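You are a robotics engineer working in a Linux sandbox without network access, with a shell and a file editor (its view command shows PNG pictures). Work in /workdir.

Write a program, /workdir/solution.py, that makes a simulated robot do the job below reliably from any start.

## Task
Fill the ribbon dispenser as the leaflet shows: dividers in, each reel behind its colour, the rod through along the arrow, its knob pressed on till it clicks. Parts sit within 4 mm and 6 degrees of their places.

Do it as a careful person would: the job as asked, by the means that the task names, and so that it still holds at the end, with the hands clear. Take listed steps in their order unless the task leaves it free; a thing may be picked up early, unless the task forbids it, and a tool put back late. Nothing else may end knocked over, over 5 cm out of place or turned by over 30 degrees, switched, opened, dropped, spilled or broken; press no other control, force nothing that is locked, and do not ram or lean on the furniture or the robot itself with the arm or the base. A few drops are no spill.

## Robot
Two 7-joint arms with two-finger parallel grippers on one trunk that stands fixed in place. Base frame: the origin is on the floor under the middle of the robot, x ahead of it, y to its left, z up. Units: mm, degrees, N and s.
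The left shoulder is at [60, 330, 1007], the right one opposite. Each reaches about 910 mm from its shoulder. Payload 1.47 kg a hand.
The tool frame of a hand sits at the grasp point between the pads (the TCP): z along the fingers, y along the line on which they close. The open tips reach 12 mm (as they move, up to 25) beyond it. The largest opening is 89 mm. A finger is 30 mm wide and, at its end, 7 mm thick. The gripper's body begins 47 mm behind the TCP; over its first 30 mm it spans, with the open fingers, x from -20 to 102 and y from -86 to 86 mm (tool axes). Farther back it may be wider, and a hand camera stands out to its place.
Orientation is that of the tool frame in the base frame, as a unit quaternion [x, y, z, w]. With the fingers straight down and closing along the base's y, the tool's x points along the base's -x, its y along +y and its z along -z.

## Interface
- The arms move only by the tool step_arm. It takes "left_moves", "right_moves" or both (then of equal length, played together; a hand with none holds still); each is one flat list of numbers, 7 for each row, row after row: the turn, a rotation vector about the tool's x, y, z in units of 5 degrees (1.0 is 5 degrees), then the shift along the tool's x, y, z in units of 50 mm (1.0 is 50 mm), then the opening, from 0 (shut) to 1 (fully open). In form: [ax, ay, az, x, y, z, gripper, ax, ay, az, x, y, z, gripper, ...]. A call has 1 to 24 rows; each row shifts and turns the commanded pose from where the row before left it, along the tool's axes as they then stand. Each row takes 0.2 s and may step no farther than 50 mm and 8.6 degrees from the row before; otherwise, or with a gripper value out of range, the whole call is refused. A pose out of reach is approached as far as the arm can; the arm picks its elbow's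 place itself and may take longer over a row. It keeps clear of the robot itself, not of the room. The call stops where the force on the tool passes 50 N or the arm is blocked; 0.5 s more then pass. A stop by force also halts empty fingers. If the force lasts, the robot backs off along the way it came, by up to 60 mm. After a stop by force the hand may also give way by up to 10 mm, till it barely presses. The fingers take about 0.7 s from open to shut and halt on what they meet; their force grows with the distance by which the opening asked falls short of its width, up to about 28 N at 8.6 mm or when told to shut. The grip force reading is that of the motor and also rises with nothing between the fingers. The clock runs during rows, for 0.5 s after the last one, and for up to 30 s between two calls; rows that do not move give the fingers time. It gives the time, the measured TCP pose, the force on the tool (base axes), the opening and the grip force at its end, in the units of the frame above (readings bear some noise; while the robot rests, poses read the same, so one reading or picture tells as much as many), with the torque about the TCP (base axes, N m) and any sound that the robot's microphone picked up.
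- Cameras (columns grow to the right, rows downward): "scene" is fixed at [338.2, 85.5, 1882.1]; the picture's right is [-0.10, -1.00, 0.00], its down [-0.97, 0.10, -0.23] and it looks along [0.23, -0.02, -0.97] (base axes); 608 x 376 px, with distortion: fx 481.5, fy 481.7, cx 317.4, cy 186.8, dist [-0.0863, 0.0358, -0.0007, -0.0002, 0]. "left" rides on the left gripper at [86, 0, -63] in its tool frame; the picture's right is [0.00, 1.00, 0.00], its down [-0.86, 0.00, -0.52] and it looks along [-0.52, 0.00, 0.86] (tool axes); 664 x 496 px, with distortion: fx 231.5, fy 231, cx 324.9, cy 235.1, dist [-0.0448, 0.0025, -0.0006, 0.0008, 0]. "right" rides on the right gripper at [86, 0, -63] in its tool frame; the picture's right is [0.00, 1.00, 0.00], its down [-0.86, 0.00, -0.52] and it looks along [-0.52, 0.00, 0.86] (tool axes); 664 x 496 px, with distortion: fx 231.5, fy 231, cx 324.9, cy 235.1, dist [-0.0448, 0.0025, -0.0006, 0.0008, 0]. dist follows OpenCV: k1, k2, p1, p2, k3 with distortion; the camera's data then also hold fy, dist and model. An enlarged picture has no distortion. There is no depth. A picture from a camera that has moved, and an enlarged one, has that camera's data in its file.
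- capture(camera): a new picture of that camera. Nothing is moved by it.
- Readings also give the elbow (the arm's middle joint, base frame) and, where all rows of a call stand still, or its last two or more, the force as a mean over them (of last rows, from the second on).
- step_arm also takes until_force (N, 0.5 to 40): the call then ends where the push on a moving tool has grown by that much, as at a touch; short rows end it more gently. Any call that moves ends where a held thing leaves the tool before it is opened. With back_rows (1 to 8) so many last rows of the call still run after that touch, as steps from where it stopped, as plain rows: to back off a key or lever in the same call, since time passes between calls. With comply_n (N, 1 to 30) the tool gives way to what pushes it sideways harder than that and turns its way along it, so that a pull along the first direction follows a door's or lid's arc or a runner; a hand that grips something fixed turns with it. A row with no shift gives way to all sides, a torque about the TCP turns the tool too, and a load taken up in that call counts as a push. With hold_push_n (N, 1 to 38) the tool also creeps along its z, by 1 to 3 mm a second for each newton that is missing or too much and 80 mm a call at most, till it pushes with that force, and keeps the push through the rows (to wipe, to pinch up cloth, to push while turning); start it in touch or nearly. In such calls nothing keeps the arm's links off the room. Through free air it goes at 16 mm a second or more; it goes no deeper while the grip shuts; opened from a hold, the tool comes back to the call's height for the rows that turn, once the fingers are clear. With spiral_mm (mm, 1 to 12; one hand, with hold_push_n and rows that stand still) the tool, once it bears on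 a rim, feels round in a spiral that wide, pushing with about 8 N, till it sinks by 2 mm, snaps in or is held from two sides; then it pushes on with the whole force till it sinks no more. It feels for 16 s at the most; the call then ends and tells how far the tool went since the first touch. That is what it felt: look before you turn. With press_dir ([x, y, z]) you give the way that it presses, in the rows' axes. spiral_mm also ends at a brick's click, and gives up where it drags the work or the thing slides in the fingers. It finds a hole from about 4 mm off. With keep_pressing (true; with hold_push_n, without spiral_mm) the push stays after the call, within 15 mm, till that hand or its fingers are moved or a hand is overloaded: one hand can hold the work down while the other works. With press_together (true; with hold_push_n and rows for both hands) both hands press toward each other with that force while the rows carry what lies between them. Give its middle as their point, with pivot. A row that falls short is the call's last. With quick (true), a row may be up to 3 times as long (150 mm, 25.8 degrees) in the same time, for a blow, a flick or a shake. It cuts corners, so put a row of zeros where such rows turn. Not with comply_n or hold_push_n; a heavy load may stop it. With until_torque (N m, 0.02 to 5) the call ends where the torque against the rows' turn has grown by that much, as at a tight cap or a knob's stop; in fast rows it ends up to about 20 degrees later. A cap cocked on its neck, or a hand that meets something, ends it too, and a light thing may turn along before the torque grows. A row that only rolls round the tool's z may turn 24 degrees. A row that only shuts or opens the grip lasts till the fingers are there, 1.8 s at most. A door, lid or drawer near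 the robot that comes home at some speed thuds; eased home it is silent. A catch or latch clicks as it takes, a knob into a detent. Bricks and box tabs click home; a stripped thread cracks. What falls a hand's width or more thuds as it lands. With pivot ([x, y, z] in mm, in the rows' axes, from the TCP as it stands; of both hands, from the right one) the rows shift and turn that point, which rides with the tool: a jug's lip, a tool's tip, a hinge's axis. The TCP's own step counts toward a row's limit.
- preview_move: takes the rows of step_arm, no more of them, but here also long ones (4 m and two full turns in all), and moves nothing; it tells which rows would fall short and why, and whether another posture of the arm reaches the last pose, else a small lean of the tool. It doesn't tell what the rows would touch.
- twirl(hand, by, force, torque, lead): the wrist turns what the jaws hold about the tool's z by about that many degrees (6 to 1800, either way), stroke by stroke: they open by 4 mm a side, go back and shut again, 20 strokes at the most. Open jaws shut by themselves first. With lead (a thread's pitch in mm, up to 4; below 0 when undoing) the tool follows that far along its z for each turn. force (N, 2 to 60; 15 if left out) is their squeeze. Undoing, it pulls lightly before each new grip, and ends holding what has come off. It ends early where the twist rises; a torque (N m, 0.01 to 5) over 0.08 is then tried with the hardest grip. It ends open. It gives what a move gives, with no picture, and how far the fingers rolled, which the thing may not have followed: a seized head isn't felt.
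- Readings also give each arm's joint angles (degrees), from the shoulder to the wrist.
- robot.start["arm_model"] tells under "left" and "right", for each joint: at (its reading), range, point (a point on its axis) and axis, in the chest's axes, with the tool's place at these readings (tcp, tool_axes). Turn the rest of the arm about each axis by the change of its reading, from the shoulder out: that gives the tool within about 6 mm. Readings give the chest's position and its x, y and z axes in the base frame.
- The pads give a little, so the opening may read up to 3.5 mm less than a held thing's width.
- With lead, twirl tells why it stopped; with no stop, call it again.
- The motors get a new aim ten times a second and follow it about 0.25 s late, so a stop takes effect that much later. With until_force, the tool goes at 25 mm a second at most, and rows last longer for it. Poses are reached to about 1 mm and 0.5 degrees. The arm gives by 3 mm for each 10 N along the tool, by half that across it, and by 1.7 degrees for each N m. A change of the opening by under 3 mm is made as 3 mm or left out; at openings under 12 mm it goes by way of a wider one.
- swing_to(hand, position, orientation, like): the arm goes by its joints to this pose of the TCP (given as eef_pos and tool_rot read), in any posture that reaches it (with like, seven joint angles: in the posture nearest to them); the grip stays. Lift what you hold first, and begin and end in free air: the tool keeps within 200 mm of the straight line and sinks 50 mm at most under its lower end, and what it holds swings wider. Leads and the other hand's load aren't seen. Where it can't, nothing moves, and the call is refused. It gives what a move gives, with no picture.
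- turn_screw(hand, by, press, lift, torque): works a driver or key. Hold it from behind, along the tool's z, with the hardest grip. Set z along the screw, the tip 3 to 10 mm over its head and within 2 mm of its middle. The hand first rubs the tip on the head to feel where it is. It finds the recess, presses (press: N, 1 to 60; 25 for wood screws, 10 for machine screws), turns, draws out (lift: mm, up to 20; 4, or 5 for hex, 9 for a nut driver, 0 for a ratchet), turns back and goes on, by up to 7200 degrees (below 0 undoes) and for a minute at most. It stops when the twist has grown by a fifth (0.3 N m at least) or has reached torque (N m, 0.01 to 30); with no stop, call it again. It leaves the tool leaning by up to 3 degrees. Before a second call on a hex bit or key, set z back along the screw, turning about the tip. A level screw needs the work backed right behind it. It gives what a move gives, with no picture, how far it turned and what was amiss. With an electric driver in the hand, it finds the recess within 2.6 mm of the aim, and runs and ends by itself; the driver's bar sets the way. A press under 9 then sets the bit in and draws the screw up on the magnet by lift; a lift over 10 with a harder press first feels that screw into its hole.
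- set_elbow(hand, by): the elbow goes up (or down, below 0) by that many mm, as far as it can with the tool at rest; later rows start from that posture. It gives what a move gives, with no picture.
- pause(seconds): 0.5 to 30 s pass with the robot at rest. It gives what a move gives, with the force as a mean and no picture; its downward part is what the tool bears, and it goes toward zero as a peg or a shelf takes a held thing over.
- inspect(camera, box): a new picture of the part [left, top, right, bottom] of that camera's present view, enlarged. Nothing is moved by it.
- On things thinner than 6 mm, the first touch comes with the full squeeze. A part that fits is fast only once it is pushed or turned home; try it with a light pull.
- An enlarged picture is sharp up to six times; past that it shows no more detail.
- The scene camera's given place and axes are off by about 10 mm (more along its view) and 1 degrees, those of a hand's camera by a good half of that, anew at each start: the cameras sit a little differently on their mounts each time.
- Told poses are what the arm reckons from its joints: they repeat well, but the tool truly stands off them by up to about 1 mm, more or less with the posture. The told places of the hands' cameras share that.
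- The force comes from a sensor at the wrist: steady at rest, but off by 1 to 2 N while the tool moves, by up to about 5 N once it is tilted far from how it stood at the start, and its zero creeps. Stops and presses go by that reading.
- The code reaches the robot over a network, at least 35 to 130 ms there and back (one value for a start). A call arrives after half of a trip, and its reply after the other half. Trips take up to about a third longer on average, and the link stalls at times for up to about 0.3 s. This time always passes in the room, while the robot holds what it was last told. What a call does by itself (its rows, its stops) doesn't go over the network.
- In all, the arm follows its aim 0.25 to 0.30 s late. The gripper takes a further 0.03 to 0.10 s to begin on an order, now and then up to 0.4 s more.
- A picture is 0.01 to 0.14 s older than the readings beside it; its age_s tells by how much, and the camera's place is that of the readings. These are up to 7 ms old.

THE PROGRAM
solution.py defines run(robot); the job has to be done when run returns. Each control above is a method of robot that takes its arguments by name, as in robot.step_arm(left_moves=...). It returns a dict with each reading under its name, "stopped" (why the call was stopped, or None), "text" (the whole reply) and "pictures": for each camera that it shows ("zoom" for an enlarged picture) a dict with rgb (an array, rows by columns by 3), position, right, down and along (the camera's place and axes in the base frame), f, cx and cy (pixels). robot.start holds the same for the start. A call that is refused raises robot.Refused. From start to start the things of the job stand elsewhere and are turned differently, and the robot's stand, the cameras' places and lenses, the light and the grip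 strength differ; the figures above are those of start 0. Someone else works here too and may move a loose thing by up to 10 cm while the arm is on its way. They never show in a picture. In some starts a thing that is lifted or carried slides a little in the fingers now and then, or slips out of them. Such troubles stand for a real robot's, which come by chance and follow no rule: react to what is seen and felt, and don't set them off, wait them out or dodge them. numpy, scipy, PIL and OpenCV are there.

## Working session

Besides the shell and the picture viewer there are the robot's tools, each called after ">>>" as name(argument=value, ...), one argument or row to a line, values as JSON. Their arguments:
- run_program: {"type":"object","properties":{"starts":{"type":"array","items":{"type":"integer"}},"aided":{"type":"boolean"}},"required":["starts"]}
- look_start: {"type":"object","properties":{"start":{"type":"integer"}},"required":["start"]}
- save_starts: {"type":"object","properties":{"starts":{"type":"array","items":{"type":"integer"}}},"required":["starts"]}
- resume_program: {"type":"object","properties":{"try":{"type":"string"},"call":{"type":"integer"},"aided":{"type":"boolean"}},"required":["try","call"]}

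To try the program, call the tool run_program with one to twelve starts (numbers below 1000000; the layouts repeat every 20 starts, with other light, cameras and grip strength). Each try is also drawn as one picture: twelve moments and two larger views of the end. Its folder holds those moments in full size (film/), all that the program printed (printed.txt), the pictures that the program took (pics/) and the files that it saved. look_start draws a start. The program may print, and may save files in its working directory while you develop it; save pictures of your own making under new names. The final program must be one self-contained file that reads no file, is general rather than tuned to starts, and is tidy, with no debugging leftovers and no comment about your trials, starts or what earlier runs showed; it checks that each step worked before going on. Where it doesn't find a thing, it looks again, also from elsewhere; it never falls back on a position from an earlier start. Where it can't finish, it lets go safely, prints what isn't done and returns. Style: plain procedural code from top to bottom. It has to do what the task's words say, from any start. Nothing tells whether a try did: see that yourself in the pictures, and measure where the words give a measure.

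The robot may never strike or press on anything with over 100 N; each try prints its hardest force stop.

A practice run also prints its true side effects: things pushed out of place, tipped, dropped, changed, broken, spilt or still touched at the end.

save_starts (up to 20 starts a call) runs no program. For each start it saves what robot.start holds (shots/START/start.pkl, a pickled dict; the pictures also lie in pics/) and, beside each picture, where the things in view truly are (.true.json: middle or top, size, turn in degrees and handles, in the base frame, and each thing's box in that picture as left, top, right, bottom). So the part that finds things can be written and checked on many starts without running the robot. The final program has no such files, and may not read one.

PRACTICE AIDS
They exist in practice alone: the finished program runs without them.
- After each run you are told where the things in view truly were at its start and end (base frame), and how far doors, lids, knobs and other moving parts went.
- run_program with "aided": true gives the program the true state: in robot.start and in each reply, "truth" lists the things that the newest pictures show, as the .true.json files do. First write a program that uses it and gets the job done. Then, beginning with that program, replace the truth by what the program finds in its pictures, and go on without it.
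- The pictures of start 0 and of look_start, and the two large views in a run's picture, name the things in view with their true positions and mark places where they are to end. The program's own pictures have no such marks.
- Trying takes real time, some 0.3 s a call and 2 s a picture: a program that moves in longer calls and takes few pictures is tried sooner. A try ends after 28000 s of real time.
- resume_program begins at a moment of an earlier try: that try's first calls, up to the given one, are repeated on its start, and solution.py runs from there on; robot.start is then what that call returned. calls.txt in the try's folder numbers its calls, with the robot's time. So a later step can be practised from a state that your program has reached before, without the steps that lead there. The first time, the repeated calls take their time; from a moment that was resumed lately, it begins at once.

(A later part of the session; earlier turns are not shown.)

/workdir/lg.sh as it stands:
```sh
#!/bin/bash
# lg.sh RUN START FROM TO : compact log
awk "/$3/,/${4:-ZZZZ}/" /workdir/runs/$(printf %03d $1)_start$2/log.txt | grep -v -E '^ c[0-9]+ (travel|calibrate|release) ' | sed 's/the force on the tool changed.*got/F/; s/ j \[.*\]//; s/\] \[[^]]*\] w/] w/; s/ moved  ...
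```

```bash
cd /workdir; ./lg.sh 14 14 "move_frame" "let_go" | grep -v -E "TRUE.*(tray|leaflet|reel|rod|knob|shirt|divider)" | cut -c1-140 | head -12; grep "TRUE.*frame" runs/014_start14/log.txt; echo; ./lg.sh 14 7 "find rod" "PRINT" | grep -v TRUE | cut -c1-130 | head -8;  ./lg.sh 14 7 "clear_line" "PRINT.*beside" | grep -v -E "TRUE.*(tray|leaflet|reel|rod|shirt|divider)|FRAME" | cut -c1-140 | head -40
```

```text
>> move_frame
 fit8 locate_frame FRAME pics [57] q0.83 [639.0 -15.1 776.5|0.1 0.1 -175.3] vs [ 1. -0.2 0.5] yaw -175.0 tilt 0
 c58 move_frame r: [639.6 -15.4 819.1] h5 err [ 0.56 -0.24 0.2 ] w 88.7 F [0.4, 0.1, 0.0] 
 c59 move_frame r: [638.8 -15.7 769.3] h5 err [-0.24 -0.54 0.4 ] w 88.7 F [0.2, 0.0, 0.0] 
 c60 move_frame r: [641.4 -14.2 775.6] h5 w 9.7 F [0.8, 0.1, 7.5] STOP
PRINT Trouble: the fingers did not shut on the frame.
>> let_go
>> move_frame
 TRUE 68 dispenser frame [592.0, 15.0, 768.0] -175.0 0 was [638. -15. 768.]
 fit9 locate_frame FRAME pics [68] q0.00 [638.8 -14.7 776.7|0.1 0.1 -175.3] vs [ 46.8 -29.7 0.7] yaw -175.0 tilt 0
PRINT Trouble: the frame is not where it was.
>> let_go
   TRUE 6 dispenser frame [638.0, -15.0, 768.0] -175.0 0 new
   TRUE 68 dispenser frame [592.0, 15.0, 768.0] -175.0 0 was [638. -15. 768.]

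>> find rod
PRINT Trouble: the rod is not to be found.
>> find rod
 fit5 recognise ROD pics [72] q0.98 [642.8 297.5 760.4|0.0 -0.9 -90.1] vs [-1.4 -1. -0.7] yaw 0.0 tilt 90
<< find [642.8 297.5 760.4|0.0 -0.9 -90.1]
>> find frame
 fit6 recognise FRAME pics [78] q1.10 [637.2 -136.0 776.3|0.2 -0.1 149.4] vs [-0.8 -0. 0.3] yaw -31.0 tilt 0
<< find [637.2 -136.0 776.3|0.2 -0.1 149.4]
>> clear_line knob
>> find knob
 fit82 recognise KNOB pics [395] q1.10 [584.1 139.9 759.5|0.0 0.0 -90.3] vs [-0.9 -0.1 -2.5] yaw -85.0 tilt 89
<< find [584.1 139.9 759.5|0.0 0.0 -90.3]
>> free_spot left knob
<< free_spot None
>> free_spot left knob
<< free_spot None
>> free_spot right knob
<< free_spot [720.0 -140.0 751.8|0.0 0.0 120.0]
>> take right knob
 fit83 take KNOB pics [400] q0.94 [585.3 140.8 762.7|0.0 -0.1 -90.1] vs [0.3 0.8 0.7] yaw -85.0 tilt 89
 c401 take r: [585.5 135.5 819.3] h-90 err [ 0.17 0.18 -0.07] w 34.8 F [-0.4, -0.3, 0.3] 
 c402 take r: [585.1 135.1 779.4] h-90 err [-0.23 -0.22 0.03] w 34.8 F [-0.4, -0.4, 0.0] 
 c403 take r: [585.3 135.1 779.9] h-90 w 24.0 F [-1.0, -0.8, 2.7] 
>> put_down right
 c404 carry r: [621.3 58.9 839.3] h-31 err [-95.82 193.91 0.29] w 22.1 F [-0.8, -0.3, -0.2] STOP
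PRINT Trouble: the knob did not get to its place.
>> let_go
>> free_spot right knob
<< free_spot [720.0 -140.0 751.8|0.0 0.0 120.0]
>> put_down right
 c405 carry r: [620.7 57.2 839.1] h-31 err [-96.42 192.21 0.09] w 22.1 F [-0.4, -0.3, 0.5] STOP
PRINT the knob did not get to its place
 ! call 406 stopped in row 15 (right hand): F []
 c406 let_go r: [620.9 58. 775. ] h-31 err [ 0.2 0.8 34.15] w 22.1 F [-0.3, -0.2, 0.6] STOP
>> check left
<< check 11 0.81/0.2 0.84/0.4 0.97/0.4 0.84/0.2 0.77/0.4 0.84/3.3 0.76/1.0 0.74/0.8 0.76/1.8 0.75/0.9 0.60/0.9 0.00/0.6
>> insert_rod rod
>> clear_line knob
>> find knob
 fit85 recognise KNOB pics [418] q1.01 [610.6 61.4 754.7|-0.0 0.1 -32.0] vs [-1.4 -0.6 -1.3] yaw 58.0 tilt 90
<< find [610.6 61.4 754.7|-0.0 0.1 -32.0]
>> free_spot right knob
<< free_spot [720.0 -140.0 751.8|0.0 0.0 120.0]
>> take right knob
 fit86 take KNOB pics [423] q1.00 [611.7 62.0 756.6|0.0 0.0 -32.1] vs [-0.3 0. 0.6] yaw 58.0 tilt 90
 c424 take r: [611.5 62.8 812. ] h-32 err [-0.19 0.76 -0.6 ] w 34.8 F [-0.1, -0.4, -0.4] 
 ! call 425 stopped in row 6 (right hand): F []
 c425 take r: [611.9 61.9 777.9] h-32 err [ 0.21 -0.14 5.3 ] w 34.8 F [-0.3, -0.1, 1.6] STOP
```

```bash
cd /workdir; ls; wc -l src/*; cat src/a_base.py src/a_model.py
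```

```text
__pycache__
cal_fing.pkl
cal_frames.pkl
cal_mounts.pkl
dev.py
devrun.py
frame_x.npy
ft.py
ft2.py
g_fing.pkl
g_fing.py
g_frame.py
g_parts.py
geo.py
gfit.py
lg.sh
lib0.py
lib1.py
lint.py
m1.py
mont.py
my
pics
rep.py
res.py
runs
shots
solution.py
src
src_planA
start0
t1.py
t10.py
t11.py
t12.py
t2.py
t3.py
t4.py
t5.py
t6.py
t7.py
t8.py
t9.py
tchk.py
tcol.py
treach.py
  113 src/a_base.py
   70 src/a_model.py
  151 src/b_fit.py
  214 src/c_robot.py
  205 src/d_find.py
  210 src/e_hand.py
  238 src/f_steps.py
   60 src/z_run.py
 1261 total
import cv2
import numpy as np
from scipy.optimize import linear_sum_assignment
from scipy.spatial import ConvexHull
from scipy.spatial.transform import Rotation


# ---------------------------------------------------------------- poses and shapes

def pose(at=(0, 0, 0), turn=(0, 0, 0)):
    """4 x 4 pose from a place (mm) and a rotation vector (degrees)."""
    m = np.eye(4)
    m[:3, :3] = cv2.Rodrigues(np.radians(np.array(turn, float)))[0]
    m[:3, 3] = at
    return m


def inv(m):
    return np.linalg.inv(m)


def apply(m, points):
    return np.asarray(points, float) @ m[:3, :3].T + m[:3, 3]


def turn_of(m):
    return Rotation.from_matrix(m[:3, :3]).as_rotvec(degrees=True)


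def norm(v):
    return float(np.linalg.norm(v))


def unit(v):
    return np.asarray(v, float) / np.maximum(np.linalg.norm(v, axis=-1, keepdims=True), 1e-9)


def wrap(angle):
    return (angle + 180) % 360 - 180


def bearing(v):
    return float(np.degrees(np.arctan2(v[1], v[0])))


def lean_of(axis):
    """The angle between a direction and straight up."""
    return float(np.degrees(np.arccos(np.clip(axis[2], -1, 1))))


def solid(corners, gap):
    """Convex body. Each edge sample is a row: point, direction and the normals of the two faces."""
    corners = np.array(corners, float)
    hull = ConvexHull(corners)
    edges = []
    for i, face in enumerate(hull.simplices):
        for k, j in enumerate(hull.neighbors[i]):
            n1, n2 = hull.equations[i, :3], hull.equations[j, :3]
            if j > i and n1 @ n2 < 0.99999:
                a, b = corners[np.delete(face, k)]
                count = max(1, int(norm(b - a) / gap))
                edges += [[*(a + (b - a) * (t + 0.5) / count), *unit(b - a), *n1, *n2] for t in range(count)]
    return {"corners": [corners], "planes": [np.unique(hull.equations.round(5), axis=0)], "edges": np.array(edges)}


def prism(x0, x1, outline, gap):
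    return solid([(x, y, z) for x in (x0, x1) for y, z in outline], gap)


def block(x0, x1, y0, y1, z0, z1, gap=5):
    return prism(x0, x1, [(y0, z0), (y1, z0), (y1, z1), (y0, z1)], gap)


def lathe(profile, gap):
    """Round body about x from (x, radius) pairs."""
    angles = np.arange(32) * np.pi / 16
    return solid([(x, r * np.cos(a), r * np.sin(a)) for x, r in profile for a in angles], gap)


def rim(x, radius, facing):
    """The edge of a round hole about x."""
    rows = [[x, radius * np.cos(a), radius * np.sin(a), 0, -np.sin(a), np.cos(a), facing, 0, 0,
             0, -np.cos(a), -np.sin(a)] for a in np.arange(16) * np.pi / 8]
    return {"corners": [], "planes": [], "edges": np.array(rows)}


def join(*parts):
    """One shape from several, less the edges where they meet."""
    edges = []
    for part in parts:
        free = np.ones(len(part["edges"]), bool)
        for planes in (p for other in parts if other is not part and part["planes"] for p in other["planes"]):
            free &= (part["edges"][:, :3] @ planes[:, :3].T + planes[:, 3]).max(1) > 0.02
        edges.append(part["edges"][free])
    return {"corners": [c for part in parts for c in part["corners"]],
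            "planes": [p for part in parts for p in part["planes"]], "edges": np.vstack(edges)}


def lowest(shape, at):
    return float(apply(at, np.vstack(shape["corners"]))[:, 2].min())


def blocked(shape, points, eye):
    """Which points the shape hides from the eye, all in the shape's own axes."""
    hidden = np.zeros(len(points), bool)
    for planes in shape["planes"]:
        a = points @ planes[:, :3].T + planes[:, 3] + 0.05
        b = planes[:, :3] @ eye + planes[:, 3] + 0.05
        t = a / np.where(a == b, 1e-9, a - b)
        enter = np.where((a > 0) & (b <= 0), t, 0).max(1)
        leave = np.where((a <= 0) & (b > 0), t, 1).min(1)
        hidden |= (enter < leave) & ~((a > 0) & (b > 0)).any(1)
    return hidden


def gripper(opening):
    """The fingers as the hand's camera sees them, and the front edge of the gripper's body."""
    z = tip_reach(opening)
    parts = []
    for side in (-1, 1):
        y = side * opening / 2
        pad = [(k * x, y + side * t, z - back) for t in (0.05, 2) for k in (-1, 1)
               for x, back in ((14.6, 1.8), (12.8, 0), (14.6, 35.5), (12.8, 37.3))]
        back = join(block(-16, 16, y + side * 2, y + side * 7, z - 39, z - 1.4, 1.5),
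                    block(-7.8, 7.8, y + side * 7, y + side * 14, z - 39, z - 10.2, 1.5))
        back["edges"] = back["edges"][back["edges"][:, 2] > z - 27]
        parts += [solid(pad, 1.5), back]
    body = np.array([[24.45, y, -46.5, 0, 1, 0, 0, 0, -1, -1, 0, 0] for y in range(-22, 23, 2)])
    return join(*parts, {"corners": [], "planes": [], "edges": body})


def bulk(opening):
    """What a hand hides from view, with a little to spare."""
    z = tip_reach(opening)
    parts = [block(-38, 26, -55, 55, -260, -45, 999)]
    for side in (-1, 1):
        y = side * opening / 2
        parts += [block(-16.8, 16.8, y - side * 0.3, y + side * 8, z - 42, z + 0.8, 999),
                  solid([(x, y + side * t, z - 9.5) for x in (-9, 9) for t in (2, 15)]
                        + [(x, side * t, -46) for x in (-19, 19) for t in (2 + opening / 5, 66 + opening / 4)], 999)]
    return {"planes": [planes for part in parts for planes in part["planes"]]}


def outposts(opening):
    """The points of a hand that would meet something first: finger tips, links, body, camera and wrist."""
    z, y = tip_reach(opening), opening / 2
    half = [(x, y + t, z) for x in (-15, 0, 15) for t in (1, 7)] + [(x, y + 14, z - 11) for x in (-9, 9)]
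    half += [(x, 64 + y / 2, -47) for x in (-20, 20)] + [(102, 25, -47), (102, 25, -85), (-45, 45, -120), (-50, 50, -250)]
    return np.array(half + [(x, -y, z) for x, y, z in half])


def tip_reach(opening):
    """How far the finger tips stand beyond the TCP; the fingers swing on 55 mm links."""
    return float(np.sqrt(55 ** 2 - (opening / 2 - 9) ** 2) - 30.95)


# The parts. Each has its origin on the rod's line, x along that line and z up.
AXIS = 36
HALF = 120
SLOTS = (-76, -38, 0, 38, 76)
BAYS = (-95, -57, -19, 19, 57, 95)
ROD_LENGTH = 254.5
FRAME = join(
    block(-120, 120, -37, 37, -36, -26, 6),
    *[prism(k * 112, k * 120, [(-37, -26), (37, -26), (37, 6), (21, 20), (-21, 20), (-37, 6)], 4) for k in (-1, 1)],
    *[block(-112, 112, k * 32, k * 37, -26, -10.5, 6) for k in (-1, 1)],
    *[block(max(x - 16.5, -112), x + 16.5 + (x > 90) / 2, k * 27.5, k * 32, -26, -11, 4) for x in BAYS for k in (-1, 1)],
    *[rim(k * x, 4.5, k * facing) for x, facing in ((112, -1), (120, 1)) for k in (-1, 1)])
DIVIDER = join(prism(-2, 2, [(-28.7, -26), (28.7, -26), (30.9, -23.8), (30.9, 6), (15, 20), (-15, 20), (-30.9, 6),
                             (-30.9, -23.8)], 1.3), rim(-2, 5.5, -1), rim(2, 5.5, 1))
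REEL = join(lathe([(-10, 26), (-9, 26)], 2), lathe([(-9, 23.5), (9, 23.5)], 2), lathe([(9, 26), (10, 26)], 2),
            *[rim(k * 10, r, k) for k in (-1, 1) for r in (9, 14)])
ROD = join(lathe([(-18, 9), (-16, 11), (-1, 11), (0, 10)], 1.5),
           lathe([(0, 4), (ROD_LENGTH - 5.5, 4), (ROD_LENGTH, 1.8)], 3))
KNOB = join(lathe([(-9.5, 10), (-8.5, 11), (7.5, 11), (9.5, 9)], 1.2), rim(-9.5, 4.9, -1))

# Colours as hue, the doubt in it, and the least and the most saturation.
COLOURS = {"mat": (159, 16, 0.16, 0.5), "wood": (31, 6, 0.2, 0.68), "brown": (19, 6.5, 0.2, 0.8),
           "timber": (26, 14, 0.2, 0.68), "red": (-4, 11, 0.45, 1.2), "orange": (25, 11, 0.57, 1.2),
           "yellow": (52, 14, 0.48, 1.2), "green": (135, 13, 0.41, 1.2), "blue": (216, 18, 0.35, 1.2),
           "purple": (272, 22, 0.28, 1.2)}
RIBBONS = ("red", "orange", "yellow", "green", "blue", "purple")
ABOUT = pose(turn=(0, 0, 180))
```

```bash
cd /workdir; cat src/b_fit.py src/c_robot.py
```

```text
# ---------------------------------------------------------------- fitting shapes to pictures

COARSE = (5, 3, 2, 1.3, 0.8, 0.5, 0.3, 0.25)
FINE = (0.8, 0.5, 0.3, 0.25, 0.2)


def project(view, points):
    local = apply(inv(view["camera"]), points)
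    return local[..., :2] / np.maximum(local[..., 2:], 1.0) * view["f"] + view["centre"]


def on_level(view, pixels, height):
    """Where the rays through these pixels meet a level plane."""
    flat = (np.asarray(pixels, float) - view["centre"]) / view["f"]
    rays = np.concatenate([flat, np.ones_like(flat[..., :1])], -1) @ view["camera"][:3, :3].T
    eye = view["camera"][:3, 3]
    return eye + rays * (height - eye[2]) / np.minimum(rays[..., 2:], -0.05)


def sample(image, pixels):
    pixels = pixels.astype(np.float32)
    return cv2.remap(image, pixels[..., 0], pixels[..., 1], cv2.INTER_LINEAR, borderMode=cv2.BORDER_REPLICATE)


def tint(view, colour):
    """How surely each pixel has that colour, from 0 to 1. Brown grows yellower in the shade, and orange is brighter."""
    if colour not in view["tints"]:
        hue, saturation, value = cv2.split(view["hsv"])
        if colour == "black":
            sure = (0.36 - value) / 0.12
        elif colour == "frame":
            sure = np.maximum(tint(view, "wood"), 0.7 * (1 - tint(view, "mat")) * (1 - tint(view, "black")))
        else:
            middle, width, least, most = COLOURS[colour]
            vivid = (saturation * value - 0.33) / 0.06
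            hue = hue - 22 * (saturation - 0.4) if colour == "brown" else hue
            sure = np.minimum((width - abs(wrap(hue - middle))) / 3, (saturation - least) / 0.06)
            sure = np.minimum(sure, (most - saturation) / 0.06)
            sure = np.minimum(sure, {"brown": -vivid, "orange": vivid}.get(colour, 1)) + 0.5
        view["tints"][colour] = np.clip(sure, 0, 1).astype(np.float32)
    return view["tints"][colour]


def seen_edges(view, shape, at, others):
    """The shape's edge points in view, their pixels, outward normals there, and which lie on its outline."""
    eye = apply(inv(at), view["camera"][:3, 3])
    edges = shape["edges"]
    sight = unit(eye - edges[:, :3])
    front1, front2 = (edges[:, 6:9] * sight).sum(1), (edges[:, 9:] * sight).sum(1)
    sharp = (edges[:, 6:9] * edges[:, 9:]).sum(1) < 0.9
    pixels = project(view, apply(at, edges[:, :3]))
    height, width = view["rgb"].shape[:2]
    keep = ((front1 * front2 <= 0) | (sharp & (front1 > 0))) & (abs((edges[:, 3:6] * sight).sum(1)) < 0.97)
    keep &= (pixels > 4).all(1) & (pixels < (width - 5, height - 5)).all(1)
    keep[keep] = ~blocked(shape, edges[keep, :3], eye)
    for other, where in others:
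        into = inv(where) @ at
        keep[keep] = ~blocked(other, apply(into, edges[keep, :3]), apply(into, eye))
    edges, sight, pixels = edges[keep], sight[keep], pixels[keep]
    out = unit(np.cross(edges[:, 3:6], sight))
    out *= np.where((out * (edges[:, 6:9] + edges[:, 9:])).sum(1) < 0, -1, 1)[:, None]
    outline = ~blocked(shape, eye + 3 * (edges[:, :3] + 0.4 * out - eye), eye)
    normals = unit(project(view, apply(at, edges[:, :3] + 0.1 * edges[:, 3:6])) - pixels)[:, ::-1] * (1, -1)
    away = project(view, apply(at, edges[:, :3] + 0.1 * out)) - pixels
    return edges[:, :3], pixels, normals * np.where((normals * away).sum(1) < 0, -1, 1)[:, None], outline


def match_edges(view, shape, at, colour, spread, others):
    """For each edge point, how many pixels off the picture shows that edge, and how clearly."""
    points, pixels, normals, outline = seen_edges(view, shape, at, others)
    keep = outline | (spread < 1.1)
    if keep.sum() < 4:
        return None
    points, pixels, normals, outline = points[keep], pixels[keep], normals[keep], outline[keep]
    zoom = view["f"] / np.median(np.linalg.norm(apply(at, points) - view["camera"][:3, 3], axis=1))
    width = max(spread * zoom, 1.0)
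    steps = np.arange(-int(2.5 * width) - 5, int(2.5 * width) + 6)
    line = pixels[:, None] + normals[:, None] * steps[:, None]
    along = (normals[:, ::-1] * (1, -1))[:, None]
    rgb = sum(sample(view["rgb"], line + k * along) for k in (-1.5, 0, 1.5)) / 3
    slope = np.linalg.norm(rgb[:, 4:-2] - rgb[:, 2:-4], axis=2)
    clear = slope / (slope + 0.06 * (rgb[:, 3:-3].mean(2) + 30))
    own, mat = sample(tint(view, colour), line), sample(tint(view, "mat"), line)
    contrast = np.maximum(own[:, :-6] - own[:, 6:], 0.6 * (mat[:, 6:] - mat[:, :-6]) * (colour != "frame"))
    clear *= np.where(outline[:, None], 0.15 + np.clip(contrast, 0, 0.85), 0.6)
    clear[:, 1:-1] *= (slope[:, 1:-1] >= slope[:, 2:]) & (slope[:, 1:-1] > slope[:, :-2])
    best = 1 + (clear * np.exp(-0.5 * (steps[3:-3] / width) ** 2))[:, 1:-1].argmax(1)
    rows = np.arange(len(points))
    a, b, c = (slope[rows, best + k] for k in (-1, 0, 1))
    offset = steps[3:-3][best] + np.clip(0.5 * (a - c) / np.minimum(a - 2 * b + c, -1e-6), -0.5, 0.5)
    return {"points": points, "pixels": pixels, "normals": normals, "outline": outline, "offset": offset,
            "clear": clear[rows, best], "width": np.full(len(rows), width), "zoom": np.full(len(rows), zoom)}


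def fit(sights, at, freedom, colour, spreads, others=()):
    """Refine a pose from (view, shape) pairs. Freedom is the doubt in its own x, y, z, then in the turns about them.
    Gives the pose and the share of its outline that the pictures bear out."""
    freedom = np.maximum(np.array(freedom, float), 1e-4)
    x = np.zeros(6)
    for spread in spreads:
        now = at @ pose(x[:3], x[3:])
        nudged = [at @ pose(y[:3], y[3:]) for y in x + 0.01 * np.eye(6)]
        found = []
        for view, shape in sights:
            m = match_edges(view, shape, now, colour, spread, [*others, *view["hidden by"]])
            if m:
                m["rate"] = np.stack([((project(view, apply(n, m["points"])) - m["pixels"]) * m["normals"]).sum(1)
                                      for n in nudged], 1) / 0.01
                found.append(m)
        if not found:
            return now, 0.0
        m = {key: np.concatenate([f[key] for f in found]) for key in found[0]}
        step = np.zeros(6)
        for cut in (2.5, 1.5, 1.0, 0.8, 0.8, 0.8):
            miss = m["offset"] - m["rate"] @ step
            weight = m["clear"] ** 2 / (1 + (miss / (cut * m["width"])) ** 2) ** 2 / m["width"] ** 2
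            normal = m["rate"].T @ (m["rate"] * weight[:, None]) + np.diag(freedom ** -2)
            step = np.linalg.solve(normal, m["rate"].T @ (weight * m["offset"]) - x / freedom ** 2)
        x += step
    good = (m["clear"] > 0.25) & (abs(miss) < np.maximum(0.6 * m["zoom"], 1.2))
    return at @ pose(x[:3], x[3:]), float(good[m["outline"]].sum() / max(m["outline"].sum(), 8))


def best_fit(sights, guesses, freedom, colour, others=()):
    """The best fit from several guesses; a later guess has to be clearly better."""
    fits = [fit(sights, guess, freedom, colour, COARSE, others) for guess in guesses]
    return next(f for f in fits if f[1] >= max(share for _, share in fits) - 0.04)


def silhouette(view, shape, at, corner, size):
    mask = np.zeros(size[::-1], np.uint8)
    for corners in shape["corners"]:
        outline = cv2.convexHull(np.int32(16 * (project(view, apply(at, corners)) - corner)))
        cv2.fillConvexPoly(mask, outline, 1, shift=4)
    return mask


def likeness(view, image, shape, at, reach):
    """Slide the shape level, by up to reach pixels, to where its silhouette best covers the image's bright part."""
    pixels = project(view, apply(at, np.vstack(shape["corners"])))
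    corner = pixels.min(0).astype(int) - 4
    size = np.minimum(pixels.max(0).astype(int) + 6 - corner, 500)
    inner = silhouette(view, shape, at, corner, size)
    ring = cv2.dilate(inner, np.ones((7, 7), np.uint8)) - inner
    window = cv2.warpAffine(image, np.float32(np.c_[np.eye(2), reach - corner]), tuple(size + 2 * reach))
    pattern = np.float32(inner / max(inner.sum(), 1) - ring / max(ring.sum(), 1))
    _, score, _, place = cv2.minMaxLoc(cv2.matchTemplate(window, pattern, cv2.TM_CCORR))
    origin = project(view, at[:3, 3]) + place - reach
    return score, pose(on_level(view, origin, at[2, 3]) - at[:3, 3]) @ at


# ---------------------------------------------------------------- the robot

HANDS = ("left", "right")
SIDE = {"left": 1, "right": -1}
OTHER = {"left": "right", "right": "left"}
MOUNT = pose((86, 0, -63), (0, -31.17, 0)) @ pose(turn=(0, 0, 90))
STATE = {}


def call(name, **arguments):
    reply = getattr(STATE["robot"], name)(**arguments)
    STATE["reading"].update(reply)
    return reply


def reading(hand, what):
    return STATE["reading"][f"{hand}_{what}"]


def tool(hand):
    return pose(reading(hand, "eef_pos"), Rotation.from_quat(reading(hand, "tool_rot")).as_rotvec(degrees=True))


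def aimed(at, heading, pitch=0):
    """Tool pose with the fingers down and the camera toward the heading; pitch leans the fingers that way."""
    return pose(at, (0, 0, heading)) @ pose(turn=(180, 0, 0)) @ pose(turn=(0, pitch, 0))


def grasp(tips, heading, pitch, width):
    """The tool pose that has the finger tips at that place once they are shut on that width."""
    return aimed(tips, heading, pitch) @ pose((0, 0, -tip_reach(width)))


def shifted(m, by):
    return pose(by) @ m


def heading_of(m):
    return bearing(m[:3, 1]) + 90


def from_shoulder(hand, m):
    return m[:3, 3] - (60, SIDE[hand] * 330, 1007)


def twist(hand, m):
    """About how far the last joint stands from the middle of its range."""
    return wrap(heading_of(m) - bearing(from_shoulder(hand, m)))


def stretch(hand, m):
    """How far the arm has to stretch for a tool pose; it ends at about 640."""
    wrist = from_shoulder(hand, m) - 247 * m[:3, 2]
    along = wrist @ m[:3, 2]
    return float(np.hypot(along, norm(wrist - along * m[:3, 2]) - 76))


def chain(hand, angles):
    """The tool pose at these joint angles, and a point on each joint's axis with its direction."""
    start = STATE["robot"].start
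    model = start["arm_model"][hand]
    m, end = pose(start["chest position"]), pose(model["tcp"])
    m[:3, :3], end[:3, :3] = np.transpose(start["chest axes"]), np.transpose(model["tool_axes"])
    points, axes = [], []
    for point, axis, change in zip(np.array(model["point"]), unit(model["axis"]), np.subtract(angles, model["at"])):
        points.append(apply(m, point))
        axes.append(m[:3, :3] @ axis)
        m = m @ pose(point, axis * change) @ pose(-point)
    return m @ end, np.array(points), np.array(axes)


def posture(hand, goal):
    """Joint angles for a tool pose with the elbow up, or None if there are none."""
    side = SIDE[hand]
    angles = np.array([-side * bearing(from_shoulder(hand, goal)), 20, 0, 110, 0, 55, side * twist(hand, goal)])
    for _ in range(25):
        m, points, axes = chain(hand, angles)
        miss = np.r_[goal[:3, 3] - m[:3, 3], 4 * turn_of(goal @ inv(m))]
        rate = np.vstack([np.radians(np.cross(axes, m[:3, 3] - points)).T, 4 * axes.T])
        pull = np.array([0, 0, 0.05, 0, 0.005, 0, 0])
        step = np.linalg.solve(rate.T @ rate + np.diag(pull + 0.02), rate.T @ miss - pull * angles)
        angles = angles + step / max(1, abs(step).max() / 20)
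    low, high = np.transpose(STATE["robot"].start["arm_model"][hand]["range"])
    return angles if norm(miss) < 3 and (angles > low + 5).all() and (angles < high - 5).all() else None


def aim(hand):
    """The pose that the arm was last told, from which its next rows count."""
    return STATE["aim"][hand]


def note_aim(hand, told):
    """Keep track of the told pose, drawn toward the reading so that errors don't add up. True if the arm got there."""
    off = inv(told) @ tool(hand)
    there = norm(off[:3, 3]) < 3 and norm(turn_of(off)) < 1.5
    STATE["aim"][hand] = told @ pose(off[:3, 3] / 2, turn_of(off) / 2) if there else tool(hand)
    return there


def move(hand, *goals, opening=None, step=45, rest=2, **options):
    """Go through the goals in straight lines, turning the way that the wrist allows. True if it got to the last."""
    if opening is not None:
        STATE["opening"][hand] = float(np.clip(opening / 89, 0, 1))
    way = [aim(hand)]
    middle = bearing(from_shoulder(hand, way[0])) + SIDE[hand] * reading(hand, "joint angles")[6]
    heading = middle + wrap(heading_of(way[0]) - middle)
    for goal in goals:
        start, end = way[-1], bearing(from_shoulder(hand, goal)) + twist(hand, goal)
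        lean = pose(turn=(0, 0, -heading)) @ start
        change = turn_of(inv(lean) @ pose(turn=(0, 0, -end)) @ goal)
        count = int(np.ceil(max(norm((goal - start)[:3, 3]) / step, (abs(end - heading) + norm(change)) / 8, 1)))
        for share in np.arange(1, count + 1) / count:
            way.append(pose(turn=(0, 0, heading + (end - heading) * share)) @ lean @ pose(turn=change * share))
            way[-1][:3, 3] = (start + (goal - start) * share)[:3, 3]
        heading = end
    way += way[-1:] * rest
    for first in range(0, len(way) - 1, 24):
        part = way[first:first + 25]
        rows = [inv(a) @ b for a, b in zip(part, part[1:])]
        flat = [float(v) for row in rows for v in (*turn_of(row) / 5, *row[:3, 3] / 50, STATE["opening"][hand])]
        reply = call("step_arm", **{f"{hand}_moves": flat}, **options)
        STATE["heard"] += reply["text"]
        if reply["stopped"]:
            fine = [shifted(a, (b - a)[:3, 3] * t) for a, b in zip(part, part[1:]) for t in np.linspace(0, 1, 30)]
            note_aim(hand, min(fine, key=lambda m: norm((m - tool(hand))[:3, 3])))
            return False
        if not note_aim(hand, part[-1]) and norm((part[-1] - tool(hand))[:3, 3]) > 10:
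            return False
    return norm((way[-1] - tool(hand))[:3, 3]) < 3


def go(hand, *goals, **options):
    """A move that has to get there."""
    if not move(hand, *goals, **options):
        raise RuntimeError(f"the {hand} hand was stopped, or lost what it held")


def jaws(hand, opening):
    move(hand, opening=opening, rest=3)
    return reading(hand, "gripper_width")


def reaches(hand, goal):
    return 175 < stretch(hand, goal) < 630 and posture(hand, goal) is not None


def travel(hand, goal, opening=None):
    """With an empty hand: go up to where nothing stands, across by the joints, and down to the goal."""
    start, end = (shifted(m, (0, 0, max(0, STATE["table"] + 165 - m[2, 3]))) for m in (aim(hand), goal))
    angles = posture(hand, end)
    if angles is None or posture(hand, goal) is None:
        raise RuntimeError(f"the {hand} arm does not reach {goal[:3, 3].round()}")
    if norm((goal - aim(hand))[:3, 3]) < 2 and norm(turn_of(inv(goal) @ aim(hand))) < 1:
        return None if opening in (None, 89 * STATE["opening"][hand]) else jaws(hand, opening)
    if start[2, 3] > aim(hand)[2, 3] + 3:
        move(hand, start, rest=0)
    if norm((end - start)[:3, 3]) > 60 or abs(angles - reading(hand, "joint angles")).max() > 25:
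        call("swing_to", hand=hand, position=end[:3, 3].tolist(), like=angles.tolist(),
             orientation=Rotation.from_matrix(end[:3, :3]).as_quat().tolist())
        if not note_aim(hand, end):
            raise RuntimeError(f"the {hand} arm was stopped on its way")
    go(hand, end, goal, opening=opening, step=35)


def park(hand):
    travel(hand, aimed((430, STATE["middle"] / 2 + SIDE[hand] * 460, 1000), 0, 10))


def viewpoint(target, heading, slope, distance, upward=5):
    """The tool pose from which the camera sees the target along that heading, sloping so far from straight down."""
    m, sight = aimed((0, 0, 0), heading, slope + upward), aimed((0, 0, 0), heading, slope)[:3, 2]
    return shifted(m, target - distance * sight - apply(m, MOUNT[:3, 3]))


def look(hand, shape=None, at=None, margin=15, box=(0, 0, 664, 496)):
    """A picture from the hand's camera, enlarged on a shape if one is given."""
    now = tool(hand)
    camera = now @ STATE["mount"][hand]
    if shape is not None:
        lens = STATE["robot"].start["pictures"][hand]
        points = apply(inv(camera) @ at, np.vstack(shape["corners"]))
        flat = points[:, :2] / np.maximum(points[:, 2:], 20)
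        flat = flat * np.maximum(1 - 0.04 * (flat ** 2).sum(1, keepdims=True), 0.8) * lens["f"] + (lens["cx"], lens["cy"])
        spare = margin * lens["f"] / max(points[:, 2].mean(), 20)
        low, high = np.clip(flat.min(0) - spare, 0, (664, 496)), np.clip(flat.max(0) + spare, 0, (664, 496))
        half = np.clip(max((high - low) / (4, 3)), 28, 165) * np.array([2, 1.5])
        middle = np.clip((low + high) / 2, half, (664, 496) - half)
        box = (*middle - half, *middle + half)
    picture = call("inspect", camera=hand, box=[int(v) for v in box])["pictures"]["zoom"]
    rgb = picture["rgb"].astype(np.float32) / STATE["white"][hand]
    return {"rgb": cv2.GaussianBlur(rgb, (0, 0), 0.8), "tints": {}, "size": np.array(rgb.shape[1::-1]),
            "hsv": cv2.cvtColor(cv2.GaussianBlur(rgb, (0, 0), 1.2) / 255, cv2.COLOR_RGB2HSV),
            "f": picture["f"], "centre": np.array([picture["cx"], picture["cy"]]), "camera": camera,
            "hidden by": [(bulk(reading(h, "gripper_width")), tool(h)) for h in HANDS]}


def calibrate(hand):
    """Find how the camera sits on the hand from the fingers in its pictures, and its colour cast from the grey body."""
    for place in ((540, 230, 980), (500, 130, 1020), (520, 350, 1020)):
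        travel(hand, aimed(np.array(place) * (1, SIDE[hand], 1), 0, 35))
        sights = []
        for opening, box in ((89, (130, 215, 530, 495)), (45, (190, 240, 470, 450)), (13, (130, 215, 530, 495)),
                             (13, (220, 250, 440, 415))):
            width = jaws(hand, opening)
            sights.append(({**look(hand, box=box), "camera": MOUNT, "hidden by": []}, gripper(width)))
        at, _ = fit(sights[:1], np.eye(4), (6, 6, 6, 0, 0, 0), "black", (8, 6, 4, 3, 2))
        at, share = fit(sights, at, (4, 4, 4, 0.7, 0.7, 0.7), "black", (3, 2, 1.2, 1.2, 0.6, 0.4, 0.3, 0.2, 0.2, 0.2))
        if share > 0.65:
            grey = np.median(sights[2][0]["rgb"][-8:, 250:400].reshape(-1, 3), axis=0)
            STATE["mount"][hand], STATE["white"][hand] = inv(at) @ MOUNT, grey / grey.mean()
            return
    raise RuntimeError(f"the {hand} camera does not show its fingers clearly")
```

```bash
cd /workdir; cat src/d_find.py
```

```text
# ---------------------------------------------------------------- finding things

# For each kind of part: who puts it in, with which grip on what width, and the ways in which it may lie about.
KINDS = {
    "divider": {"shape": DIVIDER, "colour": "brown", "hand": "left", "grip": grasp((0, 0, -6), 90, 15, 4), "width": 4,
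                "play": (2, 1, 1, 1, 2, 1), "across": 61.8, "tilts": (0, 90, 25, 45, 65), "spins": (0, 90, 180, 270), "step": 15},
    "reel": {"shape": REEL, "hand": "right", "grip": grasp((0, 0, -8.5), 180, 0, 52), "width": 52,
             "play": (3, 1, 1, 0, 3, 4), "across": 52, "tilts": (0, 90, 22, 45, 68), "spins": (0,), "step": 15},
    "rod": {"shape": ROD, "colour": "timber", "hand": "left", "grip": grasp((-7, 0, -8), 180, 0, 22), "width": 22,
            "play": (3, 0.5, 0.5, 0, 0.2, 0.2), "across": 22, "tilts": (0,), "spins": (0,), "step": 3},
    "knob": {"shape": KNOB, "colour": "brown", "hand": "right", "grip": grasp((8, 0, -6.5), 180, 15, 22), "width": 22,
             "play": (3, 0.5, 0.5, 0, 1, 1), "across": 22, "tilts": (0, 90, 45), "spins": (0,), "step": 15},
    "frame": {"shape": FRAME, "colour": "frame", "width": 74, "tilts": (0,), "spins": (0,), "step": 4}}
CELL = 4
GRID = np.stack(np.meshgrid(np.arange(100, 1000, CELL), np.arange(-900, 900, CELL), indexing="ij"), -1)


def new_part(name, kind, x, near, **more):
    """A part with its seat along the frame, and the place across the table where the search for it begins."""
    return {**KINDS[kind], "name": name, "kind": kind, "seat": pose((x, 0, 0)), "near": near, **more}


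def cells(points):
    index = np.round((points[..., :2] - GRID[0, 0]) / CELL).astype(int)
    return tuple(np.moveaxis(np.clip(index, 0, np.array(GRID.shape[:2]) - 1), -1, 0))


def footprint(margin):
    """The cells of the table on which the frame stands."""
    local = apply(inv(STATE["frame"]), np.dstack([GRID, np.full(GRID.shape[:2], STATE["table"])]))
    return (abs(local[..., :2]) < (HALF + margin, 37 + margin)).all(2)


def assembly(but=None):
    """The shapes and poses of the frame and of what sits in it, and of what the hands hold."""
    things = [(part, STATE["frame"] @ part["seat"]) for part in STATE["seated"].values()]
    things += [(part, tool(hand) @ held) for hand, (part, held) in STATE["held"].items()]
    return [(part["shape"], at) for part, at in things if part["name"] != but]


def overlook(hand, y, box=(90, 0, 574, 363)):
    """Look down on the table. Note where the mat lies bare, and where it or a tray's floor leaves room for fingers."""
    park(OTHER[hand])
    travel(hand, aimed((STATE["front"] + 120, y, STATE["table"] + 280), 0, 15), 89)
    view = look(hand, box=box)
    points = np.dstack([GRID, np.full(GRID.shape[:2], STATE["table"])])
    pixels = project(view, points)
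    seen = ((pixels > 20) & (pixels < view["size"] - 20)).all(2)
    for shape, at in view["hidden by"]:
        seen[seen] = ~blocked(shape, apply(inv(at), points[seen]), apply(inv(at), view["camera"][:3, 3]))
    mat = cv2.medianBlur(sample(tint(view, "mat"), pixels), 3) > 0.5
    STATE["mat"][seen] = mat[seen]
    STATE["floor"][seen] = (mat | (sample(view["hsv"], pixels)[..., 1] < 0.18))[seen]
    return view


def survey():
    """Find the table's front edge, its end at the wall, and the foot of the leaflet."""
    bare = np.zeros_like(STATE["mat"])
    for hand in HANDS:
        overlook(hand, SIDE[hand] * 230, (0, 0, 664, 496))
        bare |= STATE["mat"]
    STATE["mat"] = cv2.morphologyEx(np.uint8(bare), cv2.MORPH_OPEN, np.ones((3, 3), np.uint8)) > 0
    x, y = GRID[STATE["mat"]].T
    if len(x) < 2000:
        raise RuntimeError("the mat is not to be seen")
    ends = [x[y == line].max() for line in np.unique(y[abs(y) < 150])]
    STATE.update(front=np.percentile(x, 0.5) - 15, wall=np.percentile(y, 99.5), back=np.percentile(ends, 30))


def guesses(view, part):
    """For each patch of the part's colour on the table, the poses whose silhouettes suit it best."""
    image = tint(view, part["colour"]).copy()
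    for shape, at in assembly(part["name"]) if part["kind"] != "frame" else ():
        if shape is not FRAME:
            image[silhouette(view, shape, at, 0, view["size"]) > 0] = 0
    sign = {"frame": tint(view, "timber"), "rod": image * tint(view, "brown")}.get(part["kind"], image)
    blur = {"frame": 30, "rod": 5, "knob": 5}.get(part["kind"], 10)
    heat = cv2.GaussianBlur(sign, (0, 0), blur)
    peaks = np.argwhere((heat == cv2.dilate(heat, np.ones((2 * blur + 1,) * 2, np.uint8))) & (heat > 0.12))
    turns = [pose(turn=(0, 0, yaw)) @ pose(turn=(0, tilt, 0)) @ pose(turn=(spin, 0, 0))
             for tilt in part["tilts"] for spin in part["spins"] for yaw in range(0, 360, part["step"])]
    turns = [shifted(m, (0, 0, STATE["table"] + 3 - lowest(part["shape"], m))) for m in turns]
    found = []
    for x, y, _ in on_level(view, peaks[:, ::-1], STATE["table"] + 25):
        if STATE["front"] < x < STATE["back"] + 20 and y < STATE["wall"]:
            tried = [likeness(view, image, part["shape"], shifted(m, (x, y, 0)), 8 + blur) for m in turns]
            tried.sort(key=lambda t: -t[0] - 0.08 * rests(t[1]))
            if tried[0][0] > 0.35:
                found.append((tried[0][0] - abs(y - part["near"]) / 800, [at for _, at in tried]))
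    return [poses for _, poses in sorted(found, key=lambda f: -f[0])]


def rests(at, within=3):
    """Whether a part stands upright or lies flat, rather than leans."""
    return max(at[2, 2], abs(at[2, 0])) > np.cos(np.radians(within))


def doubt(part, at, level):
    """The freedom of a fit, in the part's axes. What rests on something keeps near its height and stays level."""
    if part["kind"] == "rod":
        return level, level, level / 2, 0, 3, level / 2
    if not rests(at):
        return np.full(6, level)
    upward = abs(at[2, :3])
    return (*level - (level - 2.5) * upward, *0.5 + level * 0.7 * upward)


def recognise(views, part, poses):
    """Fit the best few unlike poses to the views. Gives the best pose and how well it fits."""
    chosen, fits = [], []
    for at in poses:
        if len(chosen) < 6 and all(abs(at[:3, 0] @ m[:3, 0]) < 0.95 or abs(at[:3, 2] @ m[:3, 2]) < 0.9 for m in chosen):
            chosen.append(at)
    for guess in chosen:
        at, share = fit([(view, part["shape"]) for view in views], guess, doubt(part, guess, 12), part["colour"],
                        (8,) + COARSE, assembly(part["name"]))
        if -6 < lowest(part["shape"], at) - STATE["table"] < 70 and (rests(guess) or not rests(at, 10)):
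            fits.append((at, share + 0.1 * rests(guess)))
    return max(fits, key=lambda f: f[1], default=(poses[0], 0))


def find(part):
    """Search the table for a part, beginning where it should be. A part that doesn't stand is seen from two sides."""
    places = np.clip(part["near"] + np.array([0, 170, -170, 340, -340, 510, -510, 700, -700]), -600, STATE["wall"] - 130)
    for y in dict.fromkeys(places):
        hand = "left" if y > 0 else "right"
        for poses in guesses(overlook(hand, y), part)[:4]:
            views = [look(hand, part["shape"], poses[0], 25)]
            at, share = recognise(views, part, poses)
            if share > 0.5 and (share < 0.8 or at[2, 2] < 0.99):
                go(hand, shifted(aim(hand), (-40, np.clip(at[1, 3] - y, -90, 90) + SIDE[hand] * 60, -90)))
                at, share = recognise(views + [look(hand, part["shape"], at, 25)], part, [at] + poses)
            if share > 0.62:
                part["near"] = at[1, 3]
                return at
    raise RuntimeError(f"the {part['name']} is not to be found")


def fit_frame(views, spreads=COARSE):
    freedom = (4, 4, 1, 0.15, 0.15, 3) if spreads is COARSE else (1, 1, 1, 0.15, 0.15, 0.5)
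    return fit([(view, FRAME) for view in views], STATE["frame"], freedom, "frame", spreads, assembly("frame"))


def locate_frame(hand):
    """Fit the frame where it was last seen; it has to be there still."""
    view = look(hand, FRAME, STATE["frame"], 28)
    tries = [STATE["frame"] @ pose((x, 0, 0)) for x in (0, -7, 7, -15, 15)]
    at, share = best_fit([(view, FRAME)], tries, (4, 4, 1, 0.15, 0.15, 3), "frame", assembly("frame"))
    if share < 0.5:
        raise RuntimeError("the frame is not where it was")
    STATE["frame"] = at
    return view


def witness(hand, shape, at):
    """A close picture by the free hand, its camera placed by the frame so that it agrees with the other arm's."""
    frame = STATE["frame"]
    views = [locate_frame(hand), look(hand, shape, at, 22)]
    offset = frame @ inv(fit_frame(views, FINE)[0])
    if norm(apply(offset, frame[:3, 3]) - frame[:3, 3]) > 5:
        raise RuntimeError("the two cameras see the frame at different places")
    STATE["frame"] = frame
    return [{**view, "camera": offset @ view["camera"]} for view in views]


def read_label():
    """Read the frame's -y side. Gives the colours along its x and which way the arrow points, or None."""
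    frame = STATE["frame"]
    hand = "left" if frame[1, 3] - 200 * frame[1, 1] > 0 else "right"
    park(OTHER[hand])
    for slope in (45, 35):
        travel(hand, viewpoint(apply(frame, (0, -37, -20)), bearing(frame[:3, 1]), slope, 230, 15), 89)
        view = locate_frame(hand)
        spots = np.array([(x, -37, z) for x in (-8, -4, 0, 4, 8) for z in (-22.5, -20.5)])
        pixels = project(view, apply(STATE["frame"], spots + np.outer(BAYS, (1, 0, 0))[:, None]))
        hue, saturation, _ = np.median(sample(view["hsv"], pixels), axis=1).T
        misses = abs(wrap(hue[:, None] - [COLOURS[colour][0] for colour in RIBBONS]))
        order = linear_sum_assignment(misses ** 2)[1]
        if misses[range(6), order].max() > 20 or saturation.min() < 0.25:
            continue
        spots = np.array([(x, -37, z) for z in np.arange(-35, -27, 0.5) for x in (37, 38, 39, 40, 41)])
        ends = sample(view["hsv"], project(view, apply(STATE["frame"], [spots * (k, 1, 1) for k in (1, -1)])))[..., 2]
        ink = 1 - ends.mean(1) / np.percentile(ends, 90, axis=1)
        if abs(ink[0] - ink[1]) > 0.06:
            return [RIBBONS[i] for i in order], np.sign(ink[0] - ink[1])
    return None


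def face_hole(part, at):
    """Look at both ends of the lying knob and turn its pose so that the hole is at the darker middle."""
    shade = []
    for end in (at, at @ ABOUT):
        heading = bearing(end[:3, 0])
        hand = min(HANDS, key=lambda h: stretch(h, viewpoint(at[:3, 3], heading, 40, 220)))
        park(OTHER[hand])
        travel(hand, viewpoint(at[:3, 3], heading, 40, 220), 89)
        view = look(hand, KNOB, end, 15)
        end, _ = fit([(view, KNOB)], end, (4, 4, 3, 0, 2, 6), "brown", COARSE, assembly(part["name"]))
        rings = [[(-9.5, r * np.cos(a), r * np.sin(a)) for a in np.linspace(0, np.pi, 9)] for r in (2.5, 7.2)]
        middle, ring = np.median(sample(view["hsv"], project(view, apply(end, rings)))[..., 2], axis=1)
        shade.append(middle / ring)
    return at if shade[0] < shade[1] else at @ ABOUT
```

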